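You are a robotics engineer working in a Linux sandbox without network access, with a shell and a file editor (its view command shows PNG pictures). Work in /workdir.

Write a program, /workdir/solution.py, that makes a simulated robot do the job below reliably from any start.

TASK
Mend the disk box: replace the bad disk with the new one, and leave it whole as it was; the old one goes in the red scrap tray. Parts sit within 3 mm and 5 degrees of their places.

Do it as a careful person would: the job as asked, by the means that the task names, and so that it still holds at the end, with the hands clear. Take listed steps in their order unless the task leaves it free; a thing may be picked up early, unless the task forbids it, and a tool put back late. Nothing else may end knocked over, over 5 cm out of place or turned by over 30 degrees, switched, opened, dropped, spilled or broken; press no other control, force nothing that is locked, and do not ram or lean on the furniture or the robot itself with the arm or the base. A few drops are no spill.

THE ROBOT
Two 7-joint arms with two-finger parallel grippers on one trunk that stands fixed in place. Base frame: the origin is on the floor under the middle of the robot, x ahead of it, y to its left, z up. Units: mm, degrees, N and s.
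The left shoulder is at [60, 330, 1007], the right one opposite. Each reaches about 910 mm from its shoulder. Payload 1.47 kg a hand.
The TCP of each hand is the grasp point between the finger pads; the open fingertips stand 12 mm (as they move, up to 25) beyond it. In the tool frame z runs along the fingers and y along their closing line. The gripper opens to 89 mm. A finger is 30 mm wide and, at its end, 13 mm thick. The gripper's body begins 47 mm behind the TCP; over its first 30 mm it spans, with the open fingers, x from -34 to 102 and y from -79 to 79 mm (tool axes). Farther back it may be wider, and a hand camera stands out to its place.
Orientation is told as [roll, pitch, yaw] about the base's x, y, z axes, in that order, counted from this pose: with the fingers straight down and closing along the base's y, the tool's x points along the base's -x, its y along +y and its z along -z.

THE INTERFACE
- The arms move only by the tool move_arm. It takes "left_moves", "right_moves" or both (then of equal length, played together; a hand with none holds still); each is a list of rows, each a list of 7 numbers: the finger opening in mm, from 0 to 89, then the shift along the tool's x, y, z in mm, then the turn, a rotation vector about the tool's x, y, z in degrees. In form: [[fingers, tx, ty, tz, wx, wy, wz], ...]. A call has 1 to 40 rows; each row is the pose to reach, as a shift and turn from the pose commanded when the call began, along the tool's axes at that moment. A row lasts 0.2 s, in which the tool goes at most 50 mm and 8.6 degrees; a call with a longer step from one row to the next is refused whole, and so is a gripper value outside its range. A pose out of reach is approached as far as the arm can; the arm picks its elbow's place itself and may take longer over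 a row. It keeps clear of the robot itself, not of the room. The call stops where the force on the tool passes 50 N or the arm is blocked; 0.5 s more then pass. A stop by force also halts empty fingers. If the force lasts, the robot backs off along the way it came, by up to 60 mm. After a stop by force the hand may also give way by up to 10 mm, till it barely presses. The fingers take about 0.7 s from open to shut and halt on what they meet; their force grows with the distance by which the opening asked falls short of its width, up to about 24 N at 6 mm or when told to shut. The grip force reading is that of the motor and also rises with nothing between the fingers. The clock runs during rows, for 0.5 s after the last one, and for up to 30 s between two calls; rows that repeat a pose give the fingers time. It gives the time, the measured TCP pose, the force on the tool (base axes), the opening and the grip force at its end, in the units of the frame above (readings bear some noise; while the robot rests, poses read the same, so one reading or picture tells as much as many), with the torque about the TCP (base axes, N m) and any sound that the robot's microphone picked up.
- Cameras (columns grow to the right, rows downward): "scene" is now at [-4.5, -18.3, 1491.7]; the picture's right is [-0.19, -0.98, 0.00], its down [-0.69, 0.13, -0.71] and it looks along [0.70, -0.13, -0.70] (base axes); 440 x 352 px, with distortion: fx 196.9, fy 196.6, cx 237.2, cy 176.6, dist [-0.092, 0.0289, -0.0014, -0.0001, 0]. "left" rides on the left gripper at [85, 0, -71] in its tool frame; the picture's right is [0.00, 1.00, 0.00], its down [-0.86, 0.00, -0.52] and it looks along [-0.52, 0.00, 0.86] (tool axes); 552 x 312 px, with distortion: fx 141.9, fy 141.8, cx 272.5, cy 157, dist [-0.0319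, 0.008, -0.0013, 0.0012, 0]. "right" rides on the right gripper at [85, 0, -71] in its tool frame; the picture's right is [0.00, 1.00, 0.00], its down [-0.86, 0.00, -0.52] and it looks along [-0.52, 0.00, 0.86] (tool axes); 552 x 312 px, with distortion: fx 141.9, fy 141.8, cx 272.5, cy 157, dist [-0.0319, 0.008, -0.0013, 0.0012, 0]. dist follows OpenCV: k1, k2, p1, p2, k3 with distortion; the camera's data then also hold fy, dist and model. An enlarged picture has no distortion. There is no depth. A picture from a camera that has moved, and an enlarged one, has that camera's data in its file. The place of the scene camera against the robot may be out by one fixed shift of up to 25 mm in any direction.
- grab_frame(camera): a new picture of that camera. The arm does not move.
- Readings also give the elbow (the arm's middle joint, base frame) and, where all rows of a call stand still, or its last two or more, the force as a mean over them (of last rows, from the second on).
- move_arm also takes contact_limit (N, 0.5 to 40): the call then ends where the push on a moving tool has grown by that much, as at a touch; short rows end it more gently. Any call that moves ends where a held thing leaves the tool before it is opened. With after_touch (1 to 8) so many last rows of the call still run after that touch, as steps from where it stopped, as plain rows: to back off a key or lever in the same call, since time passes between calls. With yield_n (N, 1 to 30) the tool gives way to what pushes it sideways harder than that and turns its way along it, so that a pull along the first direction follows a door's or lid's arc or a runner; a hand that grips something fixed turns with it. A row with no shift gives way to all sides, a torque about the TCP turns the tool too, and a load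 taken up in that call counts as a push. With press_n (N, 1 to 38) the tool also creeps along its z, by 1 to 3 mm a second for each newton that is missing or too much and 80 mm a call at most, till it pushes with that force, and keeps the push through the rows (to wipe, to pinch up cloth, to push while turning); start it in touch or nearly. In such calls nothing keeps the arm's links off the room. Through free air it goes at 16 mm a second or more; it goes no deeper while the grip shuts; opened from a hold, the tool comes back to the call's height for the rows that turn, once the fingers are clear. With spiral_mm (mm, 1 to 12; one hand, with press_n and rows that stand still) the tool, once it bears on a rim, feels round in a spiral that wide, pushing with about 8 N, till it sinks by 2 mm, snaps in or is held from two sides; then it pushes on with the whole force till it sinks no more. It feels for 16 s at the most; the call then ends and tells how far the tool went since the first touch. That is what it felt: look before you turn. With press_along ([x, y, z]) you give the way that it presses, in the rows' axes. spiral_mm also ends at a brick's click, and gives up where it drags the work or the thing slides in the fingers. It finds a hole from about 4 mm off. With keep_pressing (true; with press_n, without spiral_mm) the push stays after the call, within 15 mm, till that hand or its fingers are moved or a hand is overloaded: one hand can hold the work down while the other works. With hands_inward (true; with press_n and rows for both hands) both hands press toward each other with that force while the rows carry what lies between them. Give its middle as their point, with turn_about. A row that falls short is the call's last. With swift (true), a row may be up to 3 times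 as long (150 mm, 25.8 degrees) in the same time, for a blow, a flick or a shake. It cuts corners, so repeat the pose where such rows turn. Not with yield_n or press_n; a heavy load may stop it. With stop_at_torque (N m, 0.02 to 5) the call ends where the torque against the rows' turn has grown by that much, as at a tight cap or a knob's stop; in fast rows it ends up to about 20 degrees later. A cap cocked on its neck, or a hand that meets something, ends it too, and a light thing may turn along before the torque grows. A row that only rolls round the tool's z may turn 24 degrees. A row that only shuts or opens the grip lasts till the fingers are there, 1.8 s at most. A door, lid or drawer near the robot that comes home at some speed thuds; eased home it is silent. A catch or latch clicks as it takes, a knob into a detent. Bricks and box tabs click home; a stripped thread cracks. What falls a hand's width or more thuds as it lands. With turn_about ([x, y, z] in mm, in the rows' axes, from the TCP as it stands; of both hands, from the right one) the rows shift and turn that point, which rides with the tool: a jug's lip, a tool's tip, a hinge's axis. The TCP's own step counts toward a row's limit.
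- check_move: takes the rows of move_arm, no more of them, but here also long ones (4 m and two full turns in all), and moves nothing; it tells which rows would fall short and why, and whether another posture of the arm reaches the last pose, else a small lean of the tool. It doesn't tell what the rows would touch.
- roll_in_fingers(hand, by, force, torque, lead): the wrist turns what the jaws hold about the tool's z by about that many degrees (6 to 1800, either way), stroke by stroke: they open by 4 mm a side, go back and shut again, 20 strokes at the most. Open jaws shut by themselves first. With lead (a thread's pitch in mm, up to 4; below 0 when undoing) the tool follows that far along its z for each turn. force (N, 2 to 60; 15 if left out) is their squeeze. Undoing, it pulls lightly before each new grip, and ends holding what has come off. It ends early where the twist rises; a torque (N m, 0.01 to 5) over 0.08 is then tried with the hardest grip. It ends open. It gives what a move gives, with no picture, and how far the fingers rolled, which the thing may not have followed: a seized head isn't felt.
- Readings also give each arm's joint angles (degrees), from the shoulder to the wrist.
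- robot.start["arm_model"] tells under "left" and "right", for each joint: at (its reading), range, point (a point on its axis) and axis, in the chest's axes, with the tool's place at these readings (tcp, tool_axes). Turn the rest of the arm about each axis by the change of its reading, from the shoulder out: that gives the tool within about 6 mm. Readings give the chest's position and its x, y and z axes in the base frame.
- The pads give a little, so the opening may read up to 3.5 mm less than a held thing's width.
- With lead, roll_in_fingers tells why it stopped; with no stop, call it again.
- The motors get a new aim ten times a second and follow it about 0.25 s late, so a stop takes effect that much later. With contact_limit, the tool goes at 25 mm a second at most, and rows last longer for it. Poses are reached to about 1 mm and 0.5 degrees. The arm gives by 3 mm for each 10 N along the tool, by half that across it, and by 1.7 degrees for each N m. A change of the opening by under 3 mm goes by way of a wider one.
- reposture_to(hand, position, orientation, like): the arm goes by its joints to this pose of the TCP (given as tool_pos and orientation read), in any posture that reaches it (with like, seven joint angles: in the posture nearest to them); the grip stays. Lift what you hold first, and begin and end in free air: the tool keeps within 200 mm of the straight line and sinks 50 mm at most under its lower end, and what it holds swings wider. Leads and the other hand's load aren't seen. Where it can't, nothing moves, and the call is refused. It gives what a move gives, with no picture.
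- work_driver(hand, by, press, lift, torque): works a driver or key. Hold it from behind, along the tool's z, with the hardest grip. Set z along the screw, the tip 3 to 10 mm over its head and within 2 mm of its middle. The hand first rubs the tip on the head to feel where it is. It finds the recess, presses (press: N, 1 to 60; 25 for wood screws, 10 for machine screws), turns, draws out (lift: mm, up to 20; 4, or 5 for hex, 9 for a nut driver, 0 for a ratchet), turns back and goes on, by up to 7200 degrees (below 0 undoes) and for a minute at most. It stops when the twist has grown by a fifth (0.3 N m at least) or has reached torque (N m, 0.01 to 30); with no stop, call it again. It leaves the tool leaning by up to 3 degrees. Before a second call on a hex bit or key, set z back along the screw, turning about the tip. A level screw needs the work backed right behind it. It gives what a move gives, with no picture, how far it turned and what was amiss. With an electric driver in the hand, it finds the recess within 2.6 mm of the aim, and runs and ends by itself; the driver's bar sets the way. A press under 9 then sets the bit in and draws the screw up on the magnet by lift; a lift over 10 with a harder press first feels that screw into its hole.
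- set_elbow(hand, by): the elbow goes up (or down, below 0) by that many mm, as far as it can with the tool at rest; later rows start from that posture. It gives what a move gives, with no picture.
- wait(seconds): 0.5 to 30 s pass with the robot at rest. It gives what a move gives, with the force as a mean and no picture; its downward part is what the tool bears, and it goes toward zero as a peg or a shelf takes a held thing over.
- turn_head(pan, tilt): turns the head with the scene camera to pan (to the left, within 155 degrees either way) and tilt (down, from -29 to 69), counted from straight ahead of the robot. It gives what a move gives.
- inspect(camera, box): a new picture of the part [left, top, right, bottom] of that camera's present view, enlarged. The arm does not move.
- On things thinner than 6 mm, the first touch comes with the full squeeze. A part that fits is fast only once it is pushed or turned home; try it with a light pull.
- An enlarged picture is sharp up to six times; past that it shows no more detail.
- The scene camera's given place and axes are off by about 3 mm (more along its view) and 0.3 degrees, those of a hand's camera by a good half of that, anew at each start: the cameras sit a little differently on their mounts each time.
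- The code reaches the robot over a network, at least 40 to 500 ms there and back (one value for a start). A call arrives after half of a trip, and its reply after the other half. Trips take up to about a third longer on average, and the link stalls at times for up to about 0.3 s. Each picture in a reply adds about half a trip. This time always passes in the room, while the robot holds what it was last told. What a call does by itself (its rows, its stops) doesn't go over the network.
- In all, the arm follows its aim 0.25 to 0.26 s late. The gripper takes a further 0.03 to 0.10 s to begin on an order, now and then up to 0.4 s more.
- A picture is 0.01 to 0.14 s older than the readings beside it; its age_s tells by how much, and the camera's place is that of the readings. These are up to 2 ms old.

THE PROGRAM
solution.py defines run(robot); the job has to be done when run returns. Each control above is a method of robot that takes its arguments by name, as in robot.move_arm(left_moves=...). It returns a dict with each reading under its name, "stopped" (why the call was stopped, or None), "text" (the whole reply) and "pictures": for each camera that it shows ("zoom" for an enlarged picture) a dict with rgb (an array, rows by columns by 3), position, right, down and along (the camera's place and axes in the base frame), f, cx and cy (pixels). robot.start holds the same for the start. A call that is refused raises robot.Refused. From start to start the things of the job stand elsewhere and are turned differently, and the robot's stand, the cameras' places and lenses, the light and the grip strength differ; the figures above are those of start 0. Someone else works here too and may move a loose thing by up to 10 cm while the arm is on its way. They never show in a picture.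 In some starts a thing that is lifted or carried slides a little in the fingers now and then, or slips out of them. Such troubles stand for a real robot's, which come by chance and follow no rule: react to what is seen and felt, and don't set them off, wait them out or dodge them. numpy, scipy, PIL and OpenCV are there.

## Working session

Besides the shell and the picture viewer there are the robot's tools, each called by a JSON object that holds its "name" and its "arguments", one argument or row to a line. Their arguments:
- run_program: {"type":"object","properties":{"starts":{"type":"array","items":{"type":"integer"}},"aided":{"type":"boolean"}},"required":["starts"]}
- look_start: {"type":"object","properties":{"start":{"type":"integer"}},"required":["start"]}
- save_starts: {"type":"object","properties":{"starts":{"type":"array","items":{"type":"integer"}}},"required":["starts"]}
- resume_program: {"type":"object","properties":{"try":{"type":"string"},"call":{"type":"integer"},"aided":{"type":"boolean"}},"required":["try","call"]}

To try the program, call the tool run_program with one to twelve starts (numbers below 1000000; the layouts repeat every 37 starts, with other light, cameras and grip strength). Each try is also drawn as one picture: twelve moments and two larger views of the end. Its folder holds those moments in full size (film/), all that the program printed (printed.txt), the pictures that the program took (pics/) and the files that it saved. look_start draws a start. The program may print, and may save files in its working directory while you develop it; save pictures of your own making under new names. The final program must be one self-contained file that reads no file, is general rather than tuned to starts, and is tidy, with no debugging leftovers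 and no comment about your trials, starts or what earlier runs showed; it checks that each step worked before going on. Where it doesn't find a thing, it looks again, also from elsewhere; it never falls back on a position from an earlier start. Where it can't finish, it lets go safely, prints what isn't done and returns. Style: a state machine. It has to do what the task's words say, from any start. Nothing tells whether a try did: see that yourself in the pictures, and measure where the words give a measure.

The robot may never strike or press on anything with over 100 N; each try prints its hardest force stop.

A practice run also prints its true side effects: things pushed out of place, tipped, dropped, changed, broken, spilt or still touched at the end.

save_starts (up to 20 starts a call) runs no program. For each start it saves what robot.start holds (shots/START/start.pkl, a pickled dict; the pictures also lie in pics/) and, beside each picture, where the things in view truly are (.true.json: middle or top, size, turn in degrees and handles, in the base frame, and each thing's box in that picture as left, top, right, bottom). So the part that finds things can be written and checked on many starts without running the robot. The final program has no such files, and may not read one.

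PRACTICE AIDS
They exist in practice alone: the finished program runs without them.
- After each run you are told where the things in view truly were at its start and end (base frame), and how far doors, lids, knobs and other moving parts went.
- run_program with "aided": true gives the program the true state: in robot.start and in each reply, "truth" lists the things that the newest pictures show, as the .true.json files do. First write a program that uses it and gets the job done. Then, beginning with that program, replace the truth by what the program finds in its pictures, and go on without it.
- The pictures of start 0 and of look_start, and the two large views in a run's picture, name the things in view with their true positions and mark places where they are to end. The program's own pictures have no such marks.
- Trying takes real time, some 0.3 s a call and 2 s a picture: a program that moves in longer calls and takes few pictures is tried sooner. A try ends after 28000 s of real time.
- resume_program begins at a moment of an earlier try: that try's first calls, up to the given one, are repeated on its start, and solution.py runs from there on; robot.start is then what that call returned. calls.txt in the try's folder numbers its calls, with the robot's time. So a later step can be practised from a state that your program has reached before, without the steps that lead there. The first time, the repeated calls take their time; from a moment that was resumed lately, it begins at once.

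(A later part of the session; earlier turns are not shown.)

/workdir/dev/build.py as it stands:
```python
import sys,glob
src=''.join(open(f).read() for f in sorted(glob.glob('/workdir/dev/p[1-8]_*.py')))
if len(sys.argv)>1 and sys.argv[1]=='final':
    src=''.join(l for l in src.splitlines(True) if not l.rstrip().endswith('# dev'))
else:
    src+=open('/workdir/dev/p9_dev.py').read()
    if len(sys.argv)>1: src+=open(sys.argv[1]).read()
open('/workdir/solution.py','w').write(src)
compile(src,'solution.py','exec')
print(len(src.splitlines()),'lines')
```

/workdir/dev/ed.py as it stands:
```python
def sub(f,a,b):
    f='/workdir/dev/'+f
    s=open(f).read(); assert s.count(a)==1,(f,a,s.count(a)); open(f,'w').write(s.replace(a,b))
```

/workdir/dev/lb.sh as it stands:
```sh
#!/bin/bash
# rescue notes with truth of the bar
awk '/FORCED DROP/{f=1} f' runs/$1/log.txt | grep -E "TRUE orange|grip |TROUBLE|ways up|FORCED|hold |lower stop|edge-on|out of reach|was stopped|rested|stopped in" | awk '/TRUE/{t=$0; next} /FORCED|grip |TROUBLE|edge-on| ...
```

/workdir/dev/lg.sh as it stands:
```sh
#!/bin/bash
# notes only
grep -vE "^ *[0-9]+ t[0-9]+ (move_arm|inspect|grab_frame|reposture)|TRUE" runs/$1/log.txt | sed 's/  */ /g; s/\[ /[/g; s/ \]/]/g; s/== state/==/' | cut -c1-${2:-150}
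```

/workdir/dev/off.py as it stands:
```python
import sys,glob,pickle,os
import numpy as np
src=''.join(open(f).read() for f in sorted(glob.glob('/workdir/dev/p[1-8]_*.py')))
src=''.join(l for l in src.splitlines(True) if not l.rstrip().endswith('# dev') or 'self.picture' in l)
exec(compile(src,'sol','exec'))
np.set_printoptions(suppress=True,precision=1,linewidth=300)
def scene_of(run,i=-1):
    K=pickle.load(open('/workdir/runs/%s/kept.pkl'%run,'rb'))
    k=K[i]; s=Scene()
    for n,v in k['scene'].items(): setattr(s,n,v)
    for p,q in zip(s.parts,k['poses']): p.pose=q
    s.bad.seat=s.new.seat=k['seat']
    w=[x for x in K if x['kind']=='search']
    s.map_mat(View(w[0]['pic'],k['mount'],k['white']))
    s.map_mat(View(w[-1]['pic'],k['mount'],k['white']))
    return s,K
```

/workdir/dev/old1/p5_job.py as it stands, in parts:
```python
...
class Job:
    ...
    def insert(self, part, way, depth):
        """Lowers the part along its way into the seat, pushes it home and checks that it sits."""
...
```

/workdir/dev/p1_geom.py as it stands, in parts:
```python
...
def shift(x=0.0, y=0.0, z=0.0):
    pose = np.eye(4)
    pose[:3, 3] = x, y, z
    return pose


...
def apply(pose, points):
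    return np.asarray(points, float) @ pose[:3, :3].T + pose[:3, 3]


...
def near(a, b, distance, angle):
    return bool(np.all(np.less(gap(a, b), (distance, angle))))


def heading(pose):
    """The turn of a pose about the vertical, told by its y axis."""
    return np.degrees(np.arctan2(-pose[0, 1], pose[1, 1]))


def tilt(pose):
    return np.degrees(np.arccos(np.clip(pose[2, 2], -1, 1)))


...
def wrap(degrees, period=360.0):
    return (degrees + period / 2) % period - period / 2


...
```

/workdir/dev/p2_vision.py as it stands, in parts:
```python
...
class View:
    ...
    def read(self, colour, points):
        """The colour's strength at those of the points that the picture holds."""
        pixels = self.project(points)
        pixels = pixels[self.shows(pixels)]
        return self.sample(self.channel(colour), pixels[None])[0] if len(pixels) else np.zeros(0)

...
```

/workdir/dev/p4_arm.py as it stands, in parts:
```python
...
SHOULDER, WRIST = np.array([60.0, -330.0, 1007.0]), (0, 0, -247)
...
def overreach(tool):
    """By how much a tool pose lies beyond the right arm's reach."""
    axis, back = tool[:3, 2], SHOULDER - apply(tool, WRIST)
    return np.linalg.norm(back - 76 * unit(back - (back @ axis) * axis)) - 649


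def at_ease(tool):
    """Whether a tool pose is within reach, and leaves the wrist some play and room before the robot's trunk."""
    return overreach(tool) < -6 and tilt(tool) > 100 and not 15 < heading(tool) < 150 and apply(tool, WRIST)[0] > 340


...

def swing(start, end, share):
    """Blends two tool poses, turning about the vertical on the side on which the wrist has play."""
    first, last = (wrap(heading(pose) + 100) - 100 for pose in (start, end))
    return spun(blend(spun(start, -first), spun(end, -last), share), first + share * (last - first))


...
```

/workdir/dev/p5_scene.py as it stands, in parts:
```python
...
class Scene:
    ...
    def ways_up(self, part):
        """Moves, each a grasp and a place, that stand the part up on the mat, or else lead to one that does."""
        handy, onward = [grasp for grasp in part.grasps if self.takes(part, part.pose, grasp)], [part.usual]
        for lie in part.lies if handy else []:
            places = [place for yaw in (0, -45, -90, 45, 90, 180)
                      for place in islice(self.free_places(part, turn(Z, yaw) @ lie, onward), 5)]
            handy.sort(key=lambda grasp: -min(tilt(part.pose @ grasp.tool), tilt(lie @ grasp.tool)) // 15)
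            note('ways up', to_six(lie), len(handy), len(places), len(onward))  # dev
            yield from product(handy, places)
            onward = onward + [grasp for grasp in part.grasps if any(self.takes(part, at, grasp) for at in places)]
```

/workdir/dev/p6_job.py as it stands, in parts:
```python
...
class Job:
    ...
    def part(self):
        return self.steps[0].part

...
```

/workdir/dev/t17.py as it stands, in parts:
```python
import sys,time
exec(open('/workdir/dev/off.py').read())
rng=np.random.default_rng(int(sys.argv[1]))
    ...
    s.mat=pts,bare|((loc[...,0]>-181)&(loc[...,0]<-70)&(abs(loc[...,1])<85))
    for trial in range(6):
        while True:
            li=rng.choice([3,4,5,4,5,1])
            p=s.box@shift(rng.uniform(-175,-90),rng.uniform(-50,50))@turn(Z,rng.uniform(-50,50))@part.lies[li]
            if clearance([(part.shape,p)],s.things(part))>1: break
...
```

```bash
cd /workdir/dev; cat > /tmp/e.py <<'E'
import sys; sys.path.insert(0,'/workdir/dev')
from ed import sub
sub('p4_arm.py','''    """Whether a tool pose is within reach, and leaves the wrist some play and room before the robot's trunk."""
    return overreach(tool) < -6 and tilt(tool) > 100 and not 15 < heading(tool) < 150 and apply(tool, WRIST)[0] > 340
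''','''    """Whether a tool pose is within reach and leaves the wrist some play. Near the trunk it can turn less far."""
    ahead = apply(tool, WRIST)[0]
    return (overreach(tool) < -6 and tilt(tool) > 100 and ahead > 290
            and (-210 if ahead > 430 else -140) < wrist_turn(tool) < 15)
''')
sub('p4_arm.py','''def swing(start, end, share):
    """Blends two tool poses, turning about the vertical on the side on which the wrist has play."""
    first, last = (wrap(heading(pose) + 100) - 100 for pose in (start, end))
''','''def swing(start, end, share):
    """Blends two tool poses, turning about the vertical on the side on which the wrist has play."""
    first, last = wrist_turn(start), wrist_turn(end)
''')
sub('p4_arm.py','''def at_ease(tool):''','''def wrist_turn(tool):
    """The tool's heading, counted round the side on which the wrist has play."""
    return wrap(heading(tool) + 100) - 100


def at_ease(tool):''')
E
python3 /tmp/e.py; python3 t17.py 0 028_start414 028_start416 028_start417 028_start444
```

```text
028_start414 [ 675.1 -179.8  739.9    0.     0.    -0.1]
   end+ [-152.  -46.  -48.] -(l45 h-138 > l45 h-90)-> up 5s
   end+ [-129.   44.   32.] -(l0 h-59 > l0 h-90)-> end+ -(l45 h-90 > l45 h-90)-> up 14s
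   side- [-175.   36.  -47.] -(l46 h-137 > l45 h-90)-> end- -(l45 h-0 > l45 h-90)-> up 18s
   side- [-160.   36.    4.] STUCK 24s
   side- [-150.   -8.  -47.] STUCK 24s
   back [-118.   15.   12.] -(l22 h-79 > l68 h-90)-> end+ -(l67 h-90 > l22 h180)-> up 14s
028_start416 [ 674.7 -230.5  740.1    0.     0.    -0.1]
   back [-142.   50.   48.] -(l45 h-42 > l45 h-90)-> end+ -(l67 h-90 > l22 h180)-> up 16s
   side- [-120.   19.  -11.] STUCK 0s
   side- [-164.   22.    3.] STUCK 24s
   side- [-134.   39.   43.] STUCK 22s
   side+ [-145.    7.  -18.] STUCK 24s
   side- [-146.  -11.   39.] STUCK 22s
028_start417 [ 675.2 -279.9  739.4    0.     0.    -0.1]
   side+ [-156.   12.  -42.] -(l24 h-132 > l68 h-0)-> end- -(l45 h-90 > l45 h-90)-> up 17s
   side- [-170.  -16.  -35.] STUCK 27s
   end+ [-107.  -27.  -45.] -(l45 h-135 > l45 h-90)-> up 6s
   side- [-141.  -30.  -41.] STUCK 0s
   side+ [-150.   17.  -30.] -(l24 h-120 > l68 h-0)-> end- -(l45 h-90 > l45 h-90)-> up 19s
   side+ [-133.   -7.   12.] -(l8 h12 > l8 h180)-> side+ -(l24 h-90 > l68 h-0)-> end+ -(l45 h-90 > l45 h-90)-> up 37s
028_start444 [ 674.7 -180.3  740.6    0.     0.    -0.2]
   end+ [-133.    3.   29.] -(l0 h-62 > l0 h-90)-> end+ -(l45 h-90 > l45 h-90)-> up 11s
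   back [-113.   21.   43.] -(l45 h-47 > l45 h-90)-> end+ -(l67 h-90 > l22 h180)-> up 13s
   side- [-165.   23.   43.] -(l46 h-47 > l45 h-90)-> end+ -(l67 h-0 > l22 h180)-> up 14s
   side- [-174.   36.   48.] -(l46 h-42 > l45 h-90)-> end+ -(l67 h-0 > l22 h180)-> up 14s
   end+ [-94. -35.  47.] -(l0 h-43 > l0 h-90)-> end+ -(l45 h-90 > l45 h-90)-> up 14s
   end+ [-107.   42.  -23.] -(l45 h-24 > l45 h-0)-> end+ -(l45 h-90 > l45 h-90)-> up 15s
```

```bash
cd /workdir/dev; python3 - <<'E'
s=open('t17.py').read()
s=s.replace("    for trial in range(6):","""    s.lid.pose=s.box@shift(-105,-180,59)
    s.mat=pts,s.mat[1]|((loc[...,0]>-181)&(loc[...,0]<-70)&(abs(loc[...,1]+50)<70))
    for trial in range(6):""").replace("rng.uniform(-50,50))@part","rng.uniform(-25,25))@part")
open('t18.py','w').write(s)
E
python3 t18.py 0 028_start414 028_start416 028_start417
```

```text
028_start414 [ 675.1 -179.8  739.9    0.     0.    -0.1]
   end+ [-152.  -46.  -24.] -(l45 h-114 > l45 h-90)-> up 6s
   end+ [-129.   44.   16.] -(l0 h-74 > l0 h-90)-> end+ -(l45 h-90 > l45 h-90)-> up 16s
   side- [-175.   36.  -23.] -(l46 h-113 > l45 h-90)-> end- -(l45 h-0 > l45 h-90)-> up 23s
   side- [-160.   36.    2.] STUCK 35s
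   side- [-150.   -8.  -24.] STUCK 37s
   back [-118.   15.    6.] -(l22 h6 > l22 h-0)-> back -(l45 h-90 > l45 h-90)-> end+ -(l67 h-90 > l22 h180)-> up 39s
028_start416 [ 674.7 -230.5  740.1    0.     0.    -0.1]
   back [-142.   50.   24.] -(l45 h-66 > l45 h-90)-> end+ -(l67 h-90 > l22 h180)-> up 23s
   side- [-120.   19.   -6.] STUCK 0s
   side- [-164.   22.    1.] STUCK 40s
   side- [-134.   39.   22.] STUCK 35s
   side+ [-145.    7.   -9.] STUCK 35s
   side- [-146.  -11.   20.] STUCK 34s
028_start417 [ 675.2 -279.9  739.4    0.     0.    -0.1]
   side+ [-156.   12.  -21.] -(l24 h-111 > l68 h-0)-> end- -(l45 h-90 > l45 h-90)-> up 24s
   side- [-108.  -26.   19.] STUCK 0s
   side- [-170.  -16.  -17.] STUCK 35s
   end+ [-107.  -27.  -22.] -(l45 h-112 > l45 h-90)-> up 7s
   side- [-141.  -30.  -20.] STUCK 32s
   side+ [-150.   17.  -15.] -(l8 h-15 > l8 h180)-> side+ -(l24 h-90 > l68 h-0)-> end+ -(l45 h-90 > l45 h-90)-> up 48s
```

```bash
cd /workdir/dev; python3 build.py x_bar.py
```

```text
1622 lines
```

{"name": "run_program", "arguments": {
  "starts": [445,446,447,448,449,450],
  "aided": true
}}

```text
start 445: the program ran to its end; ended at 326 s after 131 calls; force stops 0; side effects: none; picture: runs/030_start445/film.png
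truly, at the start (base frame, mm): new disk middle [775.0, -365.0, 818.0], turned -90.0 degrees; disk box lid middle [725.0, -230.0, 897.0], turned -90.0 degrees; scrap tray top [715.0, -72.0, 744.0], turned -90.0 degrees; disk box middle [725.0, -230.0, 806.0], turned -90.0 degrees; green lead middle [675.0, 58.0, 743.0]
truly, at the end (base frame, mm): good disk middle [725.0, -206.0, 826.0], turned -90.0 degrees; new disk middle [775.0, -365.0, 818.0], turned -90.0 degrees; orange clamp bar middle [572.0, -226.0, 749.0], turned -87.0 degrees; disk box lid middle [622.0, -379.0, 778.0], turned -90.0 degrees; bad disk middle [725.0, -254.0, 826.0], turned -90.0 degrees; scrap tray top [715.0, -72.0, 744.0], turned -90.0 degrees; disk box middle [725.0, -230.0, 806.0], turned -90.0 degrees
Trouble in trying to put the clamp bar back: the clamp bar lies where the fingers cannot take it.
Trouble in trying to put the clamp bar back: the clamp bar lies where the fingers cannot take it.
Trouble in trying to put the clamp bar back: the clamp bar lies where the fingers cannot take it.
Not done: put the clamp bar back.

start 446: the program ran to its end; ended at 239 s after 125 calls; force stops 0; side effects: none; picture: runs/030_start446/film.png
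truly, at the start (base frame, mm): new disk middle [725.0, -365.0, 818.0], turned -90.0 degrees; disk box lid middle [675.0, -230.0, 897.0], turned -90.0 degrees; scrap tray top [665.0, -72.0, 744.0], turned -90.0 degrees
truly, at the end (base frame, mm): good disk middle [675.0, -206.0, 826.0], turned -90.0 degrees; new disk middle [725.0, -365.0, 818.0], turned -90.0 degrees; orange clamp bar middle [580.0, -231.0, 749.0], turned -84.0 degrees; disk box lid middle [569.0, -379.0, 778.0], turned -90.0 degrees; bad disk middle [675.0, -254.0, 826.0], turned -90.0 degrees; scrap tray top [665.0, -72.0, 744.0], turned -90.0 degrees; disk box middle [675.0, -230.0, 806.0], turned -90.0 degrees
Trouble in trying to put the clamp bar back: the clamp bar lies where the fingers cannot take it.
Trouble in trying to put the clamp bar back: the clamp bar lies where the fingers cannot take it.
Trouble in trying to put the clamp bar back: the clamp bar lies where the fingers cannot take it.
Not done: put the clamp bar back.

start 447: the program ran to its end; ended at 311 s after 154 calls; force stops 0; side effects: nas bar on the floor; picture: runs/030_start447/film.png
truly, at the start (base frame, mm): new disk middle [725.0, -315.0, 818.0], turned -90.0 degrees; disk box lid middle [675.0, -180.0, 897.0], turned -90.0 degrees; scrap tray top [665.0, -22.0, 744.0], turned -90.0 degrees; green lead middle [625.0, 108.0, 743.0]; red scrap tray middle [665.0, -22.0, 760.0], turned -90.0 degrees; disk box middle [675.0, -180.0, 806.0], turned -90.0 degrees; yellow lead middle [625.0, 200.0, 743.0]
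truly, at the end (base frame, mm): good disk middle [675.0, -156.0, 826.0], turned -90.0 degrees; new disk middle [725.0, -315.0, 818.0], turned -90.0 degrees; disk box lid middle [569.0, -330.0, 778.0], turned -90.0 degrees; bad disk middle [675.0, -204.0, 826.0], turned -90.0 degrees; scrap tray top [665.0, -22.0, 744.0], turned -90.0 degrees; disk box middle [675.0, -180.0, 806.0], turned -90.0 degrees
Trouble in trying to put the clamp bar back: the clamp bar was not found.
Trouble in trying to put the clamp bar back: the clamp bar was not found.
Trouble in trying to put the clamp bar back: the clamp bar was not found.
Not done: put the clamp bar back.

start 448: the program ran to its end; ended at 601 s after 291 calls; force stops 0; side effects: nas bar on the floor; picture: runs/030_start448/film.png
truly, at the start (base frame, mm): new disk middle [725.0, -315.0, 818.0], turned -90.0 degrees; disk box lid middle [675.0, -180.0, 897.0], turned -90.0 degrees; scrap tray top [665.0, -22.0, 744.0], turned -90.0 degrees; disk box middle [675.0, -180.0, 806.0], turned -90.0 degrees; green lead middle [625.0, 108.0, 743.0]
truly, at the end (base frame, mm): good disk middle [675.0, -156.0, 826.0], turned -90.0 degrees; new disk middle [725.0, -315.0, 818.0], turned -90.0 degrees; orange clamp bar middle [777.0, -678.0, 9.0], turned 59.0 degrees; disk box lid middle [568.0, -330.0, 778.0], turned -91.0 degrees; bad disk middle [675.0, -204.0, 826.0], turned -90.0 degrees; scrap tray top [665.0, -22.0, 744.0], turned -90.0 degrees; disk box middle [675.0, -180.0, 806.0], turned -90.0 degrees
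Trouble in trying to take off the lid: the part slipped out of the fingers.
Trouble in trying to put the clamp bar back: the part slipped out of the fingers.
Trouble in trying to put the clamp bar back: the clamp bar was not found.
Trouble in trying to put the clamp bar back: the clamp bar was not found.
Trouble in trying to put the clamp bar back: the clamp bar was not found.
Not done: put the clamp bar back.

start 449: the program ran to its end; ended at 767 s after 339 calls; force stops 0; side effects: none; picture: runs/030_start449/film.png
truly, at the start (base frame, mm): new disk middle [725.0, -365.0, 818.0], turned -90.0 degrees; disk box lid middle [675.0, -230.0, 897.0], turned -90.0 degrees; scrap tray top [665.0, -72.0, 744.0], turned -90.0 degrees; green lead middle [625.0, 58.0, 743.0]; yellow lead middle [625.0, 150.0, 743.0]; red scrap tray middle [665.0, -72.0, 760.0], turned -90.0 degrees; disk box middle [675.0, -230.0, 806.0], turned -90.0 degrees
truly, at the end (base frame, mm): good disk middle [675.0, -206.0, 826.0], turned -90.0 degrees; new disk middle [725.0, -366.0, 818.0], turned -90.0 degrees; orange clamp bar middle [549.0, -250.0, 764.0], turned -97.0 degrees; disk box lid middle [569.0, -380.0, 778.0], turned -90.0 degrees; bad disk middle [675.0, -254.0, 826.0], turned -90.0 degrees; scrap tray top [665.0, -72.0, 744.0], turned -90.0 degrees; disk box middle [675.0, -230.0, 806.0], turned -90.0 degrees
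Trouble in trying to put the clamp bar back: the clamp bar lies where the fingers cannot take it.
Trouble in trying to put the clamp bar back: the clamp bar lies where the fingers cannot take it.
Trouble in trying to put the clamp bar back: the clamp bar lies where the fingers cannot take it.
Not done: put the clamp bar back.

start 450: the program ran to its end; ended at 703 s after 351 calls; force stops 0; side effects: none; picture: runs/030_start450/film.png
truly, at the start (base frame, mm): new disk middle [725.0, -315.0, 818.0], turned -90.0 degrees; disk box lid middle [675.0, -180.0, 897.0], turned -90.0 degrees; scrap tray top [665.0, -22.0, 744.0], turned -90.0 degrees
truly, at the end (base frame, mm): good disk middle [675.0, -156.0, 826.0], turned -90.0 degrees; new disk middle [725.0, -315.0, 818.0], turned -90.0 degrees; orange clamp bar middle [675.0, -180.0, 889.0], turned -90.0 degrees; disk box lid middle [569.0, -330.0, 778.0], turned -90.0 degrees; bad disk middle [675.0, -204.0, 826.0], turned -90.0 degrees; scrap tray top [665.0, -22.0, 744.0], turned -90.0 degrees; disk box middle [675.0, -180.0, 806.0], turned -90.0 degrees
The disk box is mended.
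```

```bash
cd /workdir; for s in 448 449 450; do echo "--- $s"; dev/lb.sh 030_start$s 130 | grep -vE "ways up|hold |edge-on|rested" | head -32; done
```

```text
--- 448
 FORCED DROP [0]
 grip [8 46.7 -51.4 0 157.5 0] goal [-150 -0 0 0 180 -0]
128 t250 move_arm n21 cl4 [515.7, -132.7, 792.7] [0.0, -23.4, 0.0] F[0.3, -1.0, 0.5] w11.4 j[-36, 30, 60, 132, -82, 32, -92] stopp
 lower stop -0.96 1.80
129 t251 move_arm n6 cl4 [515.8, -133.0, 792.7] [0.0, -22.9, -0.5] F[1.2, -1.0, 0.5] w11.4 j[-36, 30, 60, 132, -81, 32, -92] stopp
 lower stop -0.96 1.80
 TRUE [523.0, -180.0, 764.0] yaw -90.0 tilt 180
 grip [0 58.7 -48 -100.8 100.8 41.8] goal [-150 23.8 52.2 0 127.3 127.3]
158 t312 move_arm n21 cl4 [525.0, -205.4, 851.1] [0.3, 44.6, -90.2] F[-0.5, 0.1, 0.5] w11.5 j[-137, -22, 131, 123, 68, 70, -137] s
 lower stop -0.80 1.40
159 t314 move_arm n6 cl4 [525.2, -204.6, 851.4] [0.2, 44.2, -90.2] F[0.5, 0.9, 1.2] w11.5 j[-136, -22, 130, 123, 68, 70, -136] sto
 lower stop -0.50 2.10
 TRUE [525.0, -182.0, 792.0] yaw -90.0 tilt 90
 grip [0 43.7 7.9 -17.7 17.7 88.7] goal [35 -230 47.6 0 0 90]
188 t380 move_arm n21 cl4 [665.1, -410.2, 798.7] [-0.3, 22.8, -179.8] F[-0.4, 0.2, -0.1] w22.2 j[-147, -39, 137, 111, 63, 27, -53]
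 lower stop 1.87 -0.60
189 t381 move_arm n8 cl4 [664.4, -411.2, 798.3] [-0.4, 22.4, -179.9] F[0.6, 0.4, 0.3] w22.2 j[-147, -39, 137, 110, 63, 28, -53] st
 lower stop 1.47 -0.20
 TRUE [709.0, -411.0, 764.0] yaw 0.0 tilt 0
205 t417 move_arm n21 [642.0, -328.0, 950.9] [1.3, 0.0, -32.3] F[0.1, 0.3, 1.5] w0.0 j[-31, 26, 39, 90, -16, 67, -137] heard: thud
 TRUE [796.0, -611.0, 320.0] yaw -27.0 tilt 170
 TROUBLE the part slipped out of the fingers
 TRUE [777.0, -678.0, 9.0] yaw 59.0 tilt 82
 TROUBLE the was not found
 TROUBLE the was not found
 TROUBLE the was not found
--- 449
 FORCED DROP [0]
 TRUE [582.0, -230.0, 764.0] yaw -90.0 tilt 180
 grip [8 46.7 -51.4 0 157.5 0] goal [-150 0 0 0 180 -0]
106 t248 move_arm n21 cl4 [517.9, -183.7, 790.9] [0.0, -23.0, -0.3] F[-0.5, -0.3, 1.2] w11.3 j[-31, 20, 45, 136, -75, 18, -99] sto
 lower stop 0.03 2.00
107 t250 move_arm n6 cl4 [517.2, -183.3, 790.9] [0.0, -23.2, -0.1] F[-0.2, 0.4, -0.3] w11.3 j[-31, 20, 45, 137, -76, 18, -99] stop
 lower stop 0.03 0.50
 TRUE [524.0, -230.0, 764.0] yaw -90.0 tilt 180
 grip [0 58.7 -48 -100.8 100.8 41.8] goal [-150 23.8 52.2 0 127.3 127.3]
134 t314 move_arm n21 cl4 [524.5, -255.7, 851.1] [0.0, 44.5, -90.0] F[0.4, 0.9, 0.3] w11.5 j[-149, -21, 136, 121, 63, 72, -139] st
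 lower stop -0.78 0.60
135 t315 move_arm n6 cl4 [524.3, -256.0, 850.9] [0.5, 44.7, -89.6] F[0.1, -0.6, 1.5] w11.5 j[-148, -21, 136, 122, 63, 72, -139] st
 lower stop -0.98 1.80
 TRUE [525.0, -233.0, 792.0] yaw -90.0 tilt 90
 grip [0 53 -6 -69.3 69.3 69.3] goal [-138.8 0 52.2 69.3 -69.3 -69.3]
167 t388 move_arm n21 cl4 [541.4, -230.0, 844.9] [0.4, -0.3, 0.4] F[0.5, 0.1, -0.6] w22.1 j[-54, 38, 73, 119, -44, 57, -137] stopp
 lower stop 0.07 -0.30
168 t390 move_arm n6 cl4 [541.5, -230.1, 844.8] [0.0, -0.2, 0.0] F[0.0, -0.6, 0.5] w22.1 j[-54, 38, 73, 118, -44, 57, -137] stoppe
 lower stop -0.03 0.80
 TRUE [560.0, -230.0, 792.0] yaw 0.0 tilt 90
 grip [0 53 -6 -69.3 69.3 69.3] goal [-138.8 0 52.2 69.3 -69.3 -69.3]
199 t451 move_arm n21 cl4 [544.0, -230.3, 845.2] [-0.6, 0.2, -0.1] F[-0.2, -0.2, 1.1] w22.0 j[-50, 33, 68, 118, -39, 55, -140] sto
 lower stop -0.27 1.40
200 t452 move_arm n6 cl4 [543.4, -231.5, 845.2] [-0.5, 0.1, 0.4] F[0.5, -0.2, 0.0] w22.0 j[-51, 33, 68, 118, -39, 55, -141] stoppe
 lower stop -0.27 0.30
 TRUE [560.0, -232.0, 792.0] yaw 0.0 tilt 90
 grip [0 53 -6 -69.3 69.3 69.3] goal [-138.8 0 52.2 69.3 -69.3 -69.3]
230 t512 move_arm n21 cl4 [543.6, -229.9, 845.2] [-0.1, 0.1, 0.1] F[0.4, 0.2, 0.5] w22.0 j[-50, 33, 68, 118, -38, 54, -141] stoppe
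 lower stop -0.72 1.00
231 t513 move_arm n6 cl4 [542.6, -230.3, 845.2] [0.0, 0.2, -0.3] F[-0.6, 0.9, 0.6] w22.0 j[-50, 32, 68, 119, -38, 54, -141] stoppe
 lower stop -0.72 1.10
 TRUE [560.0, -230.0, 792.0] yaw 0.0 tilt 90
--- 450
 FORCED DROP [0]
 grip [-21 46.7 -32 -0 -90 -0] goal [-121.8 75 12.4 -0 82 0]
108 t221 move_arm n21 cl4 [517.0, -59.0, 771.9] [0.3, -7.8, -0.2] F[0.1, -0.8, 1.0] w11.4 j[-21, 43, 57, 116, -60, 46, -108] stopp
 lower stop -0.19 1.70
109 t222 move_arm n6 cl4 [517.3, -58.8, 771.9] [0.3, -7.8, -0.2] F[-0.5, -0.5, 0.7] w11.4 j[-21, 43, 57, 116, -60, 46, -108] stopp
 lower stop -0.19 1.40
 TRUE [529.0, -105.0, 749.0] yaw -90.0 tilt 82
 grip [-29.1 9.6 -5.6 57.1 -85.5 -85.5] goal [-123.2 188.2 52.2 84.9 35.2 35.2]
139 t286 move_arm n21 cl4 [525.0, -9.7, 801.2] [-0.8, 67.6, -136.1] F[-0.3, 0.4, 1.9] w11.2 j[10, 48, 17, 136, -16, -66, -14] stop
 lower stop -1.15 2.90
140 t287 move_arm n5 cl4 [526.6, -9.2, 801.3] [-1.7, 67.4, -136.9] F[0.1, 0.2, 0.8] w11.2 j[10, 48, 17, 136, -17, -65, -13] stoppe
 lower stop -1.05 1.80
 TRUE [535.0, 27.0, 792.0] yaw 136.0 tilt 90
 grip [0 48.6 4.6 -35.2 -35.2 -84.9] goal [-150 0 47.6 0 0 0]
168 t343 move_arm n21 cl4 [523.9, -130.8, 793.0] [-0.3, -44.9, -89.9] F[-0.3, -0.4, 0.9] w22.3 j[11, 48, 36, 90, -54, 93, -24] sto
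 lower stop -0.64 0.80
169 t344 move_arm n6 cl4 [524.7, -130.8, 793.1] [-0.2, -44.8, -90.3] F[0.1, -0.8, 0.8] w22.3 j[11, 48, 36, 89, -54, 93, -24] stopp
 lower stop -0.54 0.70
 TRUE [524.0, -182.0, 764.0] yaw -90.0 tilt 0
 TRUE [591.0, -182.0, 764.0] yaw -92.0 tilt 179
 FORCED DROP [0]
 TRUE [591.0, -182.0, 764.0] yaw -92.0 tilt 180
 grip [8 46.7 -51.4 0 157.5 0] goal [-150 0 0 -0 180 0]
218 t440 move_arm n21 cl4 [514.6, -132.9, 793.8] [0.5, -23.1, 0.0] F[0.1, -0.3, 1.2] w11.4 j[-35, 28, 58, 133, -79, 29, -93] stopp
 lower stop -0.21 2.00
219 t441 move_arm n6 cl4 [514.1, -133.9, 793.9] [0.5, -23.1, 0.0] F[-0.1, -0.4, 0.3] w11.4 j[-35, 28, 57, 133, -79, 29, -93] stopp
 lower stop -0.11 1.10
 TRUE [525.0, -180.0, 764.0] yaw -90.0 tilt 180
 grip [0 58.7 -48 -100.8 100.8 41.8] goal [-150 23.8 52.2 0 127.3 127.3]
249 t502 move_arm n21 cl4 [524.7, -206.5, 851.9] [0.2, 44.3, -90.7] F[0.1, 0.3, 0.4] w11.1 j[-137, -21, 132, 124, 68, 69, -136] st
 lower stop -0.91 2.00
250 t503 move_arm n6 cl4 [523.8, -206.0, 851.7] [0.2, 44.3, -90.7] F[1.0, 0.5, 0.1] w11.1 j[-137, -21, 132, 124, 68, 69, -136] sto
```

```bash
cd /workdir/dev; cat > /tmp/e.py <<'E'
import sys; sys.path.insert(0,'/workdir/dev')
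from ed import sub
sub('p5_scene.py','''            yield from product(handy, places)
''','''            yield from product(handy, [place for place in places if not near(place, part.pose, 20, 20)])
''')
E
python3 /tmp/e.py; python3 build.py; cat sum.py
```

```text
1586 lines
import sys,glob,re
for d in sorted(glob.glob('/workdir/runs/%s_start*'%sys.argv[1]),key=lambda d:int(d.split('start')[1])):
    L=open(d+'/log.txt').read().splitlines()
    last={}; ev=[]; state=''; t=0
    for i,l in enumerate(L):
        m=re.match(r'\s+TRUE (.*?) \[(.*)\] yaw (\S+) tilt (\S+)',l)
        if m: last[m[1]]=([float(x) for x in m[2].split(',')],float(m[3]),float(m[4]))
        m=re.match(r' *\d+ t(\d+)',l)
        if m: t=max(t,int(m[1]))
        if '== state' in l: state=l.split('state ')[1]
        if 'left the tool' in l or 'FORCED' in l:
            ev.append('SLIP %s call %s tcp %s -> %s'%(state,l.split()[0],re.search(r'\[.*?\]',l)[0],' ; '.join(x.strip()[5:] for x in L[i+1:i+4] if 'TRUE' in x and 'leaflet' not in x)))
        elif 'TROUBLE' in l and 'slipped' not in l: ev.append(state+':'+l[11:])
        if 'hardest' in l and 'stopped' in l: ev.append('FORCE '+l[:20]+l[l.index('stops'):][:45])
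        if 'pushed' in l and 'snap' not in l: ev.append('NOSNAP '+l.strip())
        if 'REFUSED' in l or '    grip ' in l: ev.append(l.strip()[:150])
    pr=open(d+'/printed.txt').read().strip().splitlines()
    if 'disk box' in last:
        b=last['disk box'][0]
        rel=lambda n:' '.join('%g'%x for x in [round(last[n][0][k]-(b[k] if k<2 else 0)) for k in range(3)]+[last[n][1],last[n][2]]) if n in last else None
        print(d.split('/')[-1],'%ds'%t,'box',b[:2],'lid',rel('disk box lid'),'| new',rel('new disk'),'| bad',rel('bad disk'),'| tray',rel('red scrap tray')[:-10], '|', pr[-1][:50] if pr else '')
    else: print(d.split('/')[-1],'%ds'%t,pr[-1][:70] if pr else '')
    for e in ev: print('      ',e)
```

{"name": "run_program", "arguments": {
  "starts": [481,482,483,484,485,486,487,488,489,490,491,492],
  "aided": true
}}

```text
start 481: the program ran to its end; ended at 414 s after 191 calls; force stops 0; side effects: none; picture: runs/031_start481/film.png
truly, at the start (base frame, mm): new disk middle [725.0, -315.0, 818.0], turned -90.0 degrees; disk box lid middle [675.0, -180.0, 897.0], turned -90.0 degrees; scrap tray top [665.0, -22.0, 744.0], turned -90.0 degrees; green lead middle [625.0, 108.0, 743.0]; yellow lead middle [625.0, 200.0, 743.0]; disk box middle [675.0, -180.0, 806.0], turned -90.0 degrees; red scrap tray middle [665.0, -22.0, 760.0], turned -90.0 degrees
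truly, at the end (base frame, mm): new disk middle [675.0, -204.0, 826.0], turned -90.0 degrees; disk box lid middle [675.0, -180.0, 897.0], turned -90.0 degrees; bad disk middle [663.0, -20.0, 754.0], turned 6.0 degrees; scrap tray top [665.0, -22.0, 744.0], turned -90.0 degrees; disk box middle [675.0, -180.0, 806.0], turned -90.0 degrees
The disk box is mended.

start 482: the program ran to its end; ended at 384 s after 215 calls; force stops 0; side effects: none; picture: runs/031_start482/film.png
truly, at the start (base frame, mm): new disk middle [775.0, -365.0, 818.0], turned -90.0 degrees; disk box lid middle [725.0, -230.0, 897.0], turned -90.0 degrees; scrap tray top [715.0, -72.0, 744.0], turned -90.0 degrees; green lead middle [675.0, 58.0, 743.0]; red scrap tray middle [715.0, -72.0, 760.0], turned -90.0 degrees; yellow lead middle [675.0, 150.0, 743.0]
truly, at the end (base frame, mm): new disk middle [725.0, -254.0, 826.0], turned -90.0 degrees; disk box lid middle [725.0, -230.0, 897.0], turned -90.0 degrees; bad disk middle [713.0, -71.0, 754.0], turned 7.0 degrees; scrap tray top [715.0, -72.0, 744.0], turned -90.0 degrees; disk box middle [725.0, -230.0, 806.0], turned -90.0 degrees
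Trouble in trying to put the lid back: the part slipped out of the fingers.
The disk box is mended.

start 483: the program ran to its end; ended at 363 s after 181 calls; force stops 0; side effects: none; picture: runs/031_start483/film.png
truly, at the start (base frame, mm): new disk middle [725.0, -365.0, 818.0], turned -90.0 degrees; disk box lid middle [675.0, -230.0, 897.0], turned -90.0 degrees; scrap tray top [665.0, -72.0, 744.0], turned -90.0 degrees
truly, at the end (base frame, mm): new disk middle [675.0, -254.0, 826.0], turned -90.0 degrees; disk box lid middle [675.0, -230.0, 897.0], turned -90.0 degrees; bad disk middle [662.0, -73.0, 754.0], turned 10.0 degrees; scrap tray top [665.0, -72.0, 744.0], turned -90.0 degrees; disk box middle [675.0, -230.0, 806.0], turned -90.0 degrees
The disk box is mended.

start 484: the program ran to its end; ended at 402 s after 195 calls; force stops 0; side effects: none; picture: runs/031_start484/film.png
truly, at the start (base frame, mm): new disk middle [725.0, -315.0, 818.0], turned -90.0 degrees; disk box lid middle [675.0, -180.0, 897.0], turned -90.0 degrees; scrap tray top [665.0, -22.0, 744.0], turned -90.0 degrees
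truly, at the end (base frame, mm): new disk middle [675.0, -204.0, 826.0], turned -90.0 degrees; disk box lid middle [675.0, -180.0, 897.0], turned -91.0 degrees; bad disk middle [659.0, -21.0, 754.0], turned 8.0 degrees; scrap tray top [665.0, -22.0, 744.0], turned -90.0 degrees; disk box middle [675.0, -180.0, 806.0], turned -90.0 degrees
The disk box is mended.

start 485: the program ran to its end; ended at 407 s after 189 calls; force stops 0; side effects: none; picture: runs/031_start485/film.png
truly, at the start (base frame, mm): new disk middle [725.0, -315.0, 818.0], turned -90.0 degrees; disk box lid middle [675.0, -180.0, 897.0], turned -90.0 degrees; scrap tray top [665.0, -22.0, 744.0], turned -90.0 degrees
truly, at the end (base frame, mm): new disk middle [675.0, -204.0, 826.0], turned -90.0 degrees; disk box lid middle [675.0, -180.0, 897.0], turned -90.0 degrees; bad disk middle [667.0, -21.0, 754.0], turned 6.0 degrees; scrap tray top [665.0, -22.0, 744.0], turned -90.0 degrees; disk box middle [675.0, -180.0, 806.0], turned -90.0 degrees
The disk box is mended.

start 486: the program ran to its end; ended at 385 s after 190 calls; force stops 0; side effects: none; picture: runs/031_start486/film.png
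truly, at the start (base frame, mm): new disk middle [725.0, -365.0, 818.0], turned -90.0 degrees; disk box lid middle [675.0, -230.0, 897.0], turned -90.0 degrees; scrap tray top [665.0, -72.0, 744.0], turned -90.0 degrees
truly, at the end (base frame, mm): new disk middle [675.0, -254.0, 826.0], turned -90.0 degrees; disk box lid middle [675.0, -230.0, 897.0], turned -90.0 degrees; bad disk middle [660.0, -70.0, 754.0], turned 3.0 degrees; scrap tray top [664.0, -72.0, 744.0], turned -90.0 degrees; disk box middle [675.0, -230.0, 806.0], turned -90.0 degrees
The disk box is mended.

start 487: the program ran to its end; ended at 344 s after 191 calls; force stops 0; side effects: none; picture: runs/031_start487/film.png
truly, at the start (base frame, mm): new disk middle [725.0, -315.0, 818.0], turned -90.0 degrees; disk box lid middle [675.0, -180.0, 897.0], turned -90.0 degrees; scrap tray top [665.0, -22.0, 744.0], turned -90.0 degrees; green lead middle [625.0, 108.0, 743.0]; red scrap tray middle [665.0, -22.0, 760.0], turned -90.0 degrees; disk box middle [675.0, -180.0, 806.0], turned -90.0 degrees
truly, at the end (base frame, mm): new disk middle [675.0, -204.0, 826.0], turned -90.0 degrees; disk box lid middle [675.0, -180.0, 897.0], turned -90.0 degrees; bad disk middle [664.0, -21.0, 754.0], turned 8.0 degrees; scrap tray top [665.0, -22.0, 744.0], turned -90.0 degrees; disk box middle [675.0, -180.0, 806.0], turned -90.0 degrees
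The disk box is mended.

start 488: the program ran to its end; ended at 377 s after 191 calls; force stops 0; side effects: none; picture: runs/031_start488/film.png
truly, at the start (base frame, mm): new disk middle [725.0, -315.0, 818.0], turned -90.0 degrees; disk box lid middle [675.0, -180.0, 897.0], turned -90.0 degrees; scrap tray top [665.0, -22.0, 744.0], turned -90.0 degrees; green lead middle [625.0, 108.0, 743.0]; red scrap tray middle [665.0, -22.0, 760.0], turned -90.0 degrees; yellow lead middle [625.0, 200.0, 743.0]
truly, at the end (base frame, mm): new disk middle [675.0, -204.0, 826.0], turned -90.0 degrees; disk box lid middle [675.0, -180.0, 897.0], turned -90.0 degrees; bad disk middle [665.0, -21.0, 754.0], turned 6.0 degrees; scrap tray top [665.0, -22.0, 744.0], turned -90.0 degrees; disk box middle [675.0, -180.0, 806.0], turned -90.0 degrees
The disk box is mended.

start 489: the program ran to its end; ended at 403 s after 185 calls; force stops 0; side effects: none; picture: runs/031_start489/film.png
truly, at the start (base frame, mm): new disk middle [725.0, -315.0, 818.0], turned -90.0 degrees; disk box lid middle [675.0, -180.0, 897.0], turned -90.0 degrees; scrap tray top [665.0, -22.0, 744.0], turned -90.0 degrees; green lead middle [625.0, 108.0, 743.0]; red scrap tray middle [665.0, -22.0, 760.0], turned -90.0 degrees
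truly, at the end (base frame, mm): new disk middle [675.0, -204.0, 826.0], turned -90.0 degrees; disk box lid middle [675.0, -180.0, 897.0], turned -90.0 degrees; bad disk middle [664.0, -21.0, 754.0], turned 8.0 degrees; scrap tray top [665.0, -22.0, 744.0], turned -90.0 degrees; disk box middle [675.0, -180.0, 806.0], turned -90.0 degrees
The disk box is mended.

start 490: the program ran to its end; ended at 365 s after 199 calls; force stops 0; side effects: none; picture: runs/031_start490/film.png
truly, at the start (base frame, mm): new disk middle [725.0, -365.0, 818.0], turned -90.0 degrees; disk box lid middle [675.0, -230.0, 897.0], turned -90.0 degrees; scrap tray top [665.0, -72.0, 744.0], turned -90.0 degrees
truly, at the end (base frame, mm): new disk middle [675.0, -254.0, 826.0], turned -90.0 degrees; disk box lid middle [675.0, -230.0, 897.0], turned -90.0 degrees; bad disk middle [663.0, -70.0, 754.0], turned 6.0 degrees; scrap tray top [665.0, -72.0, 744.0], turned -90.0 degrees; disk box middle [675.0, -230.0, 806.0], turned -90.0 degrees
The disk box is mended.

start 491: the program ran to its end; ended at 478 s after 210 calls; force stops 0; side effects: none; picture: runs/031_start491/film.png
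truly, at the start (base frame, mm): new disk middle [725.0, -415.0, 818.0], turned -90.0 degrees; disk box lid middle [675.0, -280.0, 897.0], turned -90.0 degrees; scrap tray top [665.0, -122.0, 744.0], turned -90.0 degrees; disk box middle [675.0, -280.0, 806.0], turned -90.0 degrees
truly, at the end (base frame, mm): new disk middle [675.0, -304.0, 826.0], turned -90.0 degrees; disk box lid middle [675.0, -280.0, 897.0], turned -91.0 degrees; bad disk middle [664.0, -121.0, 754.0], turned 8.0 degrees; scrap tray top [665.0, -122.0, 744.0], turned -90.0 degrees; disk box middle [675.0, -280.0, 806.0], turned -90.0 degrees
The disk box is mended.

start 492: the program ran to its end; ended at 343 s after 186 calls; force stops 0; side effects: none; picture: runs/031_start492/film.png
truly, at the start (base frame, mm): new disk middle [725.0, -365.0, 818.0], turned -90.0 degrees; disk box lid middle [675.0, -230.0, 897.0], turned -90.0 degrees; scrap tray top [665.0, -72.0, 744.0], turned -90.0 degrees; green lead middle [625.0, 58.0, 743.0]; red scrap tray middle [665.0, -72.0, 760.0], turned -90.0 degrees; yellow lead middle [625.0, 150.0, 743.0]; disk box middle [675.0, -230.0, 806.0], turned -90.0 degrees; green plug middle [747.0, 38.0, 747.0], turned -90.0 degrees; green plug middle [747.0, 78.0, 747.0], turned -90.0 degrees; purple lead middle [624.0, 244.0, 743.0]; yellow plug middle [747.0, 128.0, 747.0], turned -90.0 degrees; yellow plug middle [747.0, 172.0, 747.0], turned -90.0 degrees; purple plug middle [747.0, 220.0, 747.0], turned -90.0 degrees
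truly, at the end (base frame, mm): new disk middle [675.0, -254.0, 826.0], turned -90.0 degrees; disk box lid middle [675.0, -230.0, 897.0], turned -90.0 degrees; bad disk middle [658.0, -70.0, 754.0], turned 5.0 degrees; scrap tray top [665.0, -72.0, 744.0], turned -90.0 degrees; disk box middle [675.0, -230.0, 806.0], turned -90.0 degrees
The disk box is mended.
```

```bash
cd /workdir; python3 dev/sum.py 031 | cut -c1-220; dev/lg.sh 031_start491 120 | grep -E "^ ==" | awk '{printf "%s ", $2} END{print ""}'; dev/lg.sh 031_start490 120 | grep -E "^ ==" | awk '{printf "%s ", $2} END{print ""}'
```

```text
031_start481 413s box [675.0, -180.0] lid 0 0 897 -90 0 | new 0 -24 826 -90 0 | bad -12 160 754 6 90 | tray -10 158 | The disk box is mended.
031_start482 384s box [725.0, -230.0] lid 0 0 897 -90 0 | new 0 -24 826 -90 0 | bad -12 159 754 7 90 | tray -10 158 | The disk box is mended.
       SLIP lift lid call 167 tcp [619.3, -380.2, 839.7] -> disk box lid [632.0, -380.0, 778.0] yaw -90.0 tilt 0
031_start483 363s box [675.0, -230.0] lid 0 0 897 -90 0 | new 0 -24 826 -90 0 | bad -13 157 754 10 90 | tray -10 158 | The disk box is mended.
031_start484 402s box [675.0, -180.0] lid 0 0 897 -91 0 | new 0 -24 826 -90 0 | bad -16 159 754 8 90 | tray -10 158 | The disk box is mended.
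031_start485 406s box [675.0, -180.0] lid 0 0 897 -90 0 | new 0 -24 826 -90 0 | bad -8 159 754 6 90 | tray -10 158 | The disk box is mended.
031_start486 385s box [675.0, -230.0] lid 0 0 897 -90 0 | new 0 -24 826 -90 0 | bad -15 160 754 3 90 | tray -11 158 | The disk box is mended.
031_start487 344s box [675.0, -180.0] lid 0 0 897 -90 0 | new 0 -24 826 -90 0 | bad -11 159 754 8 90 | tray -10 158 | The disk box is mended.
031_start488 377s box [675.0, -180.0] lid 0 0 897 -90 0 | new 0 -24 826 -90 0 | bad -10 159 754 6 90 | tray -10 158 | The disk box is mended.
031_start489 402s box [675.0, -180.0] lid 0 0 897 -90 0 | new 0 -24 826 -90 0 | bad -11 159 754 8 90 | tray -10 158 | The disk box is mended.
031_start490 365s box [675.0, -230.0] lid 0 0 897 -90 0 | new 0 -24 826 -90 0 | bad -12 160 754 6 90 | tray -10 158 | The disk box is mended.
031_start491 477s box [675.0, -280.0] lid 0 0 897 -91 0 | new 0 -24 826 -90 0 | bad -11 159 754 8 90 | tray -10 158 | The disk box is mended.
031_start492 343s box [675.0, -230.0] lid 0 0 897 -90 0 | new 0 -24 826 -90 0 | bad -17 160 754 5 90 | tray -10 158 | The disk box is mended.
clear_view find_box measure_box look_round plan grasp lift set_aside check plan plan grasp lift set_aside check plan plan read_labels plan grasp lift scrap plan plan grasp lift fit press_home plan plan grasp lift fit press_home plan plan grasp lift fit press_home plan 
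clear_view find_box measure_box look_round plan grasp lift set_aside check plan plan grasp lift set_aside check plan plan read_labels plan grasp lift scrap plan plan grasp lift fit press_home plan plan grasp lift fit press_home plan plan grasp lift fit press_home plan 
```

```bash
cd /workdir/dev; python3 build.py final; python3 - <<'E'
import ast,re,collections
src=open('/workdir/solution.py').read()
t=ast.parse(src)
defs=set()
for n in ast.walk(t):
    if isinstance(n,(ast.FunctionDef,ast.ClassDef)): defs.add(n.name)
    if isinstance(n,ast.Name) and isinstance(n.ctx,ast.Store): defs.add(n.id)
    if isinstance(n,ast.Attribute) and isinstance(n.ctx,ast.Store): defs.add(n.attr)
    if isinstance(n,ast.alias): defs.add((n.asname or n.name))
    if isinstance(n,ast.arg): defs.add(n.arg)
use=collections.Counter()
for n in ast.walk(t):
    if isinstance(n,ast.Name) and isinstance(n.ctx,ast.Load): use[n.id]+=1
    if isinstance(n,ast.Attribute) and isinstance(n.ctx,ast.Load): use[n.attr]+=1
    if isinstance(n,ast.Constant) and isinstance(n.value,str): use[n.value]+=1
print('unused',[d for d in defs if not use[d]])
# per function unused locals / args
for f in ast.walk(t):
    if isinstance(f,ast.FunctionDef):
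        st={n.id for n in ast.walk(f) if isinstance(n,ast.Name) and isinstance(n.ctx,ast.Store)}|{a.arg for a in f.args.args}
        ld={n.id for n in ast.walk(f) if isinstance(n,ast.Name) and isinstance(n.ctx,ast.Load)}
        if st-ld-{'_','self'}: print(f.name,st-ld-{'_','self'})
print([ (i+1,len(l)) for i,l in enumerate(src.splitlines()) if len(l)>120])
print(re.findall(r'note\(|keep\(|dev|spy|truth',src))
E
```

```text
1468 lines
unused ['__init__', '_']
[]
[]
```

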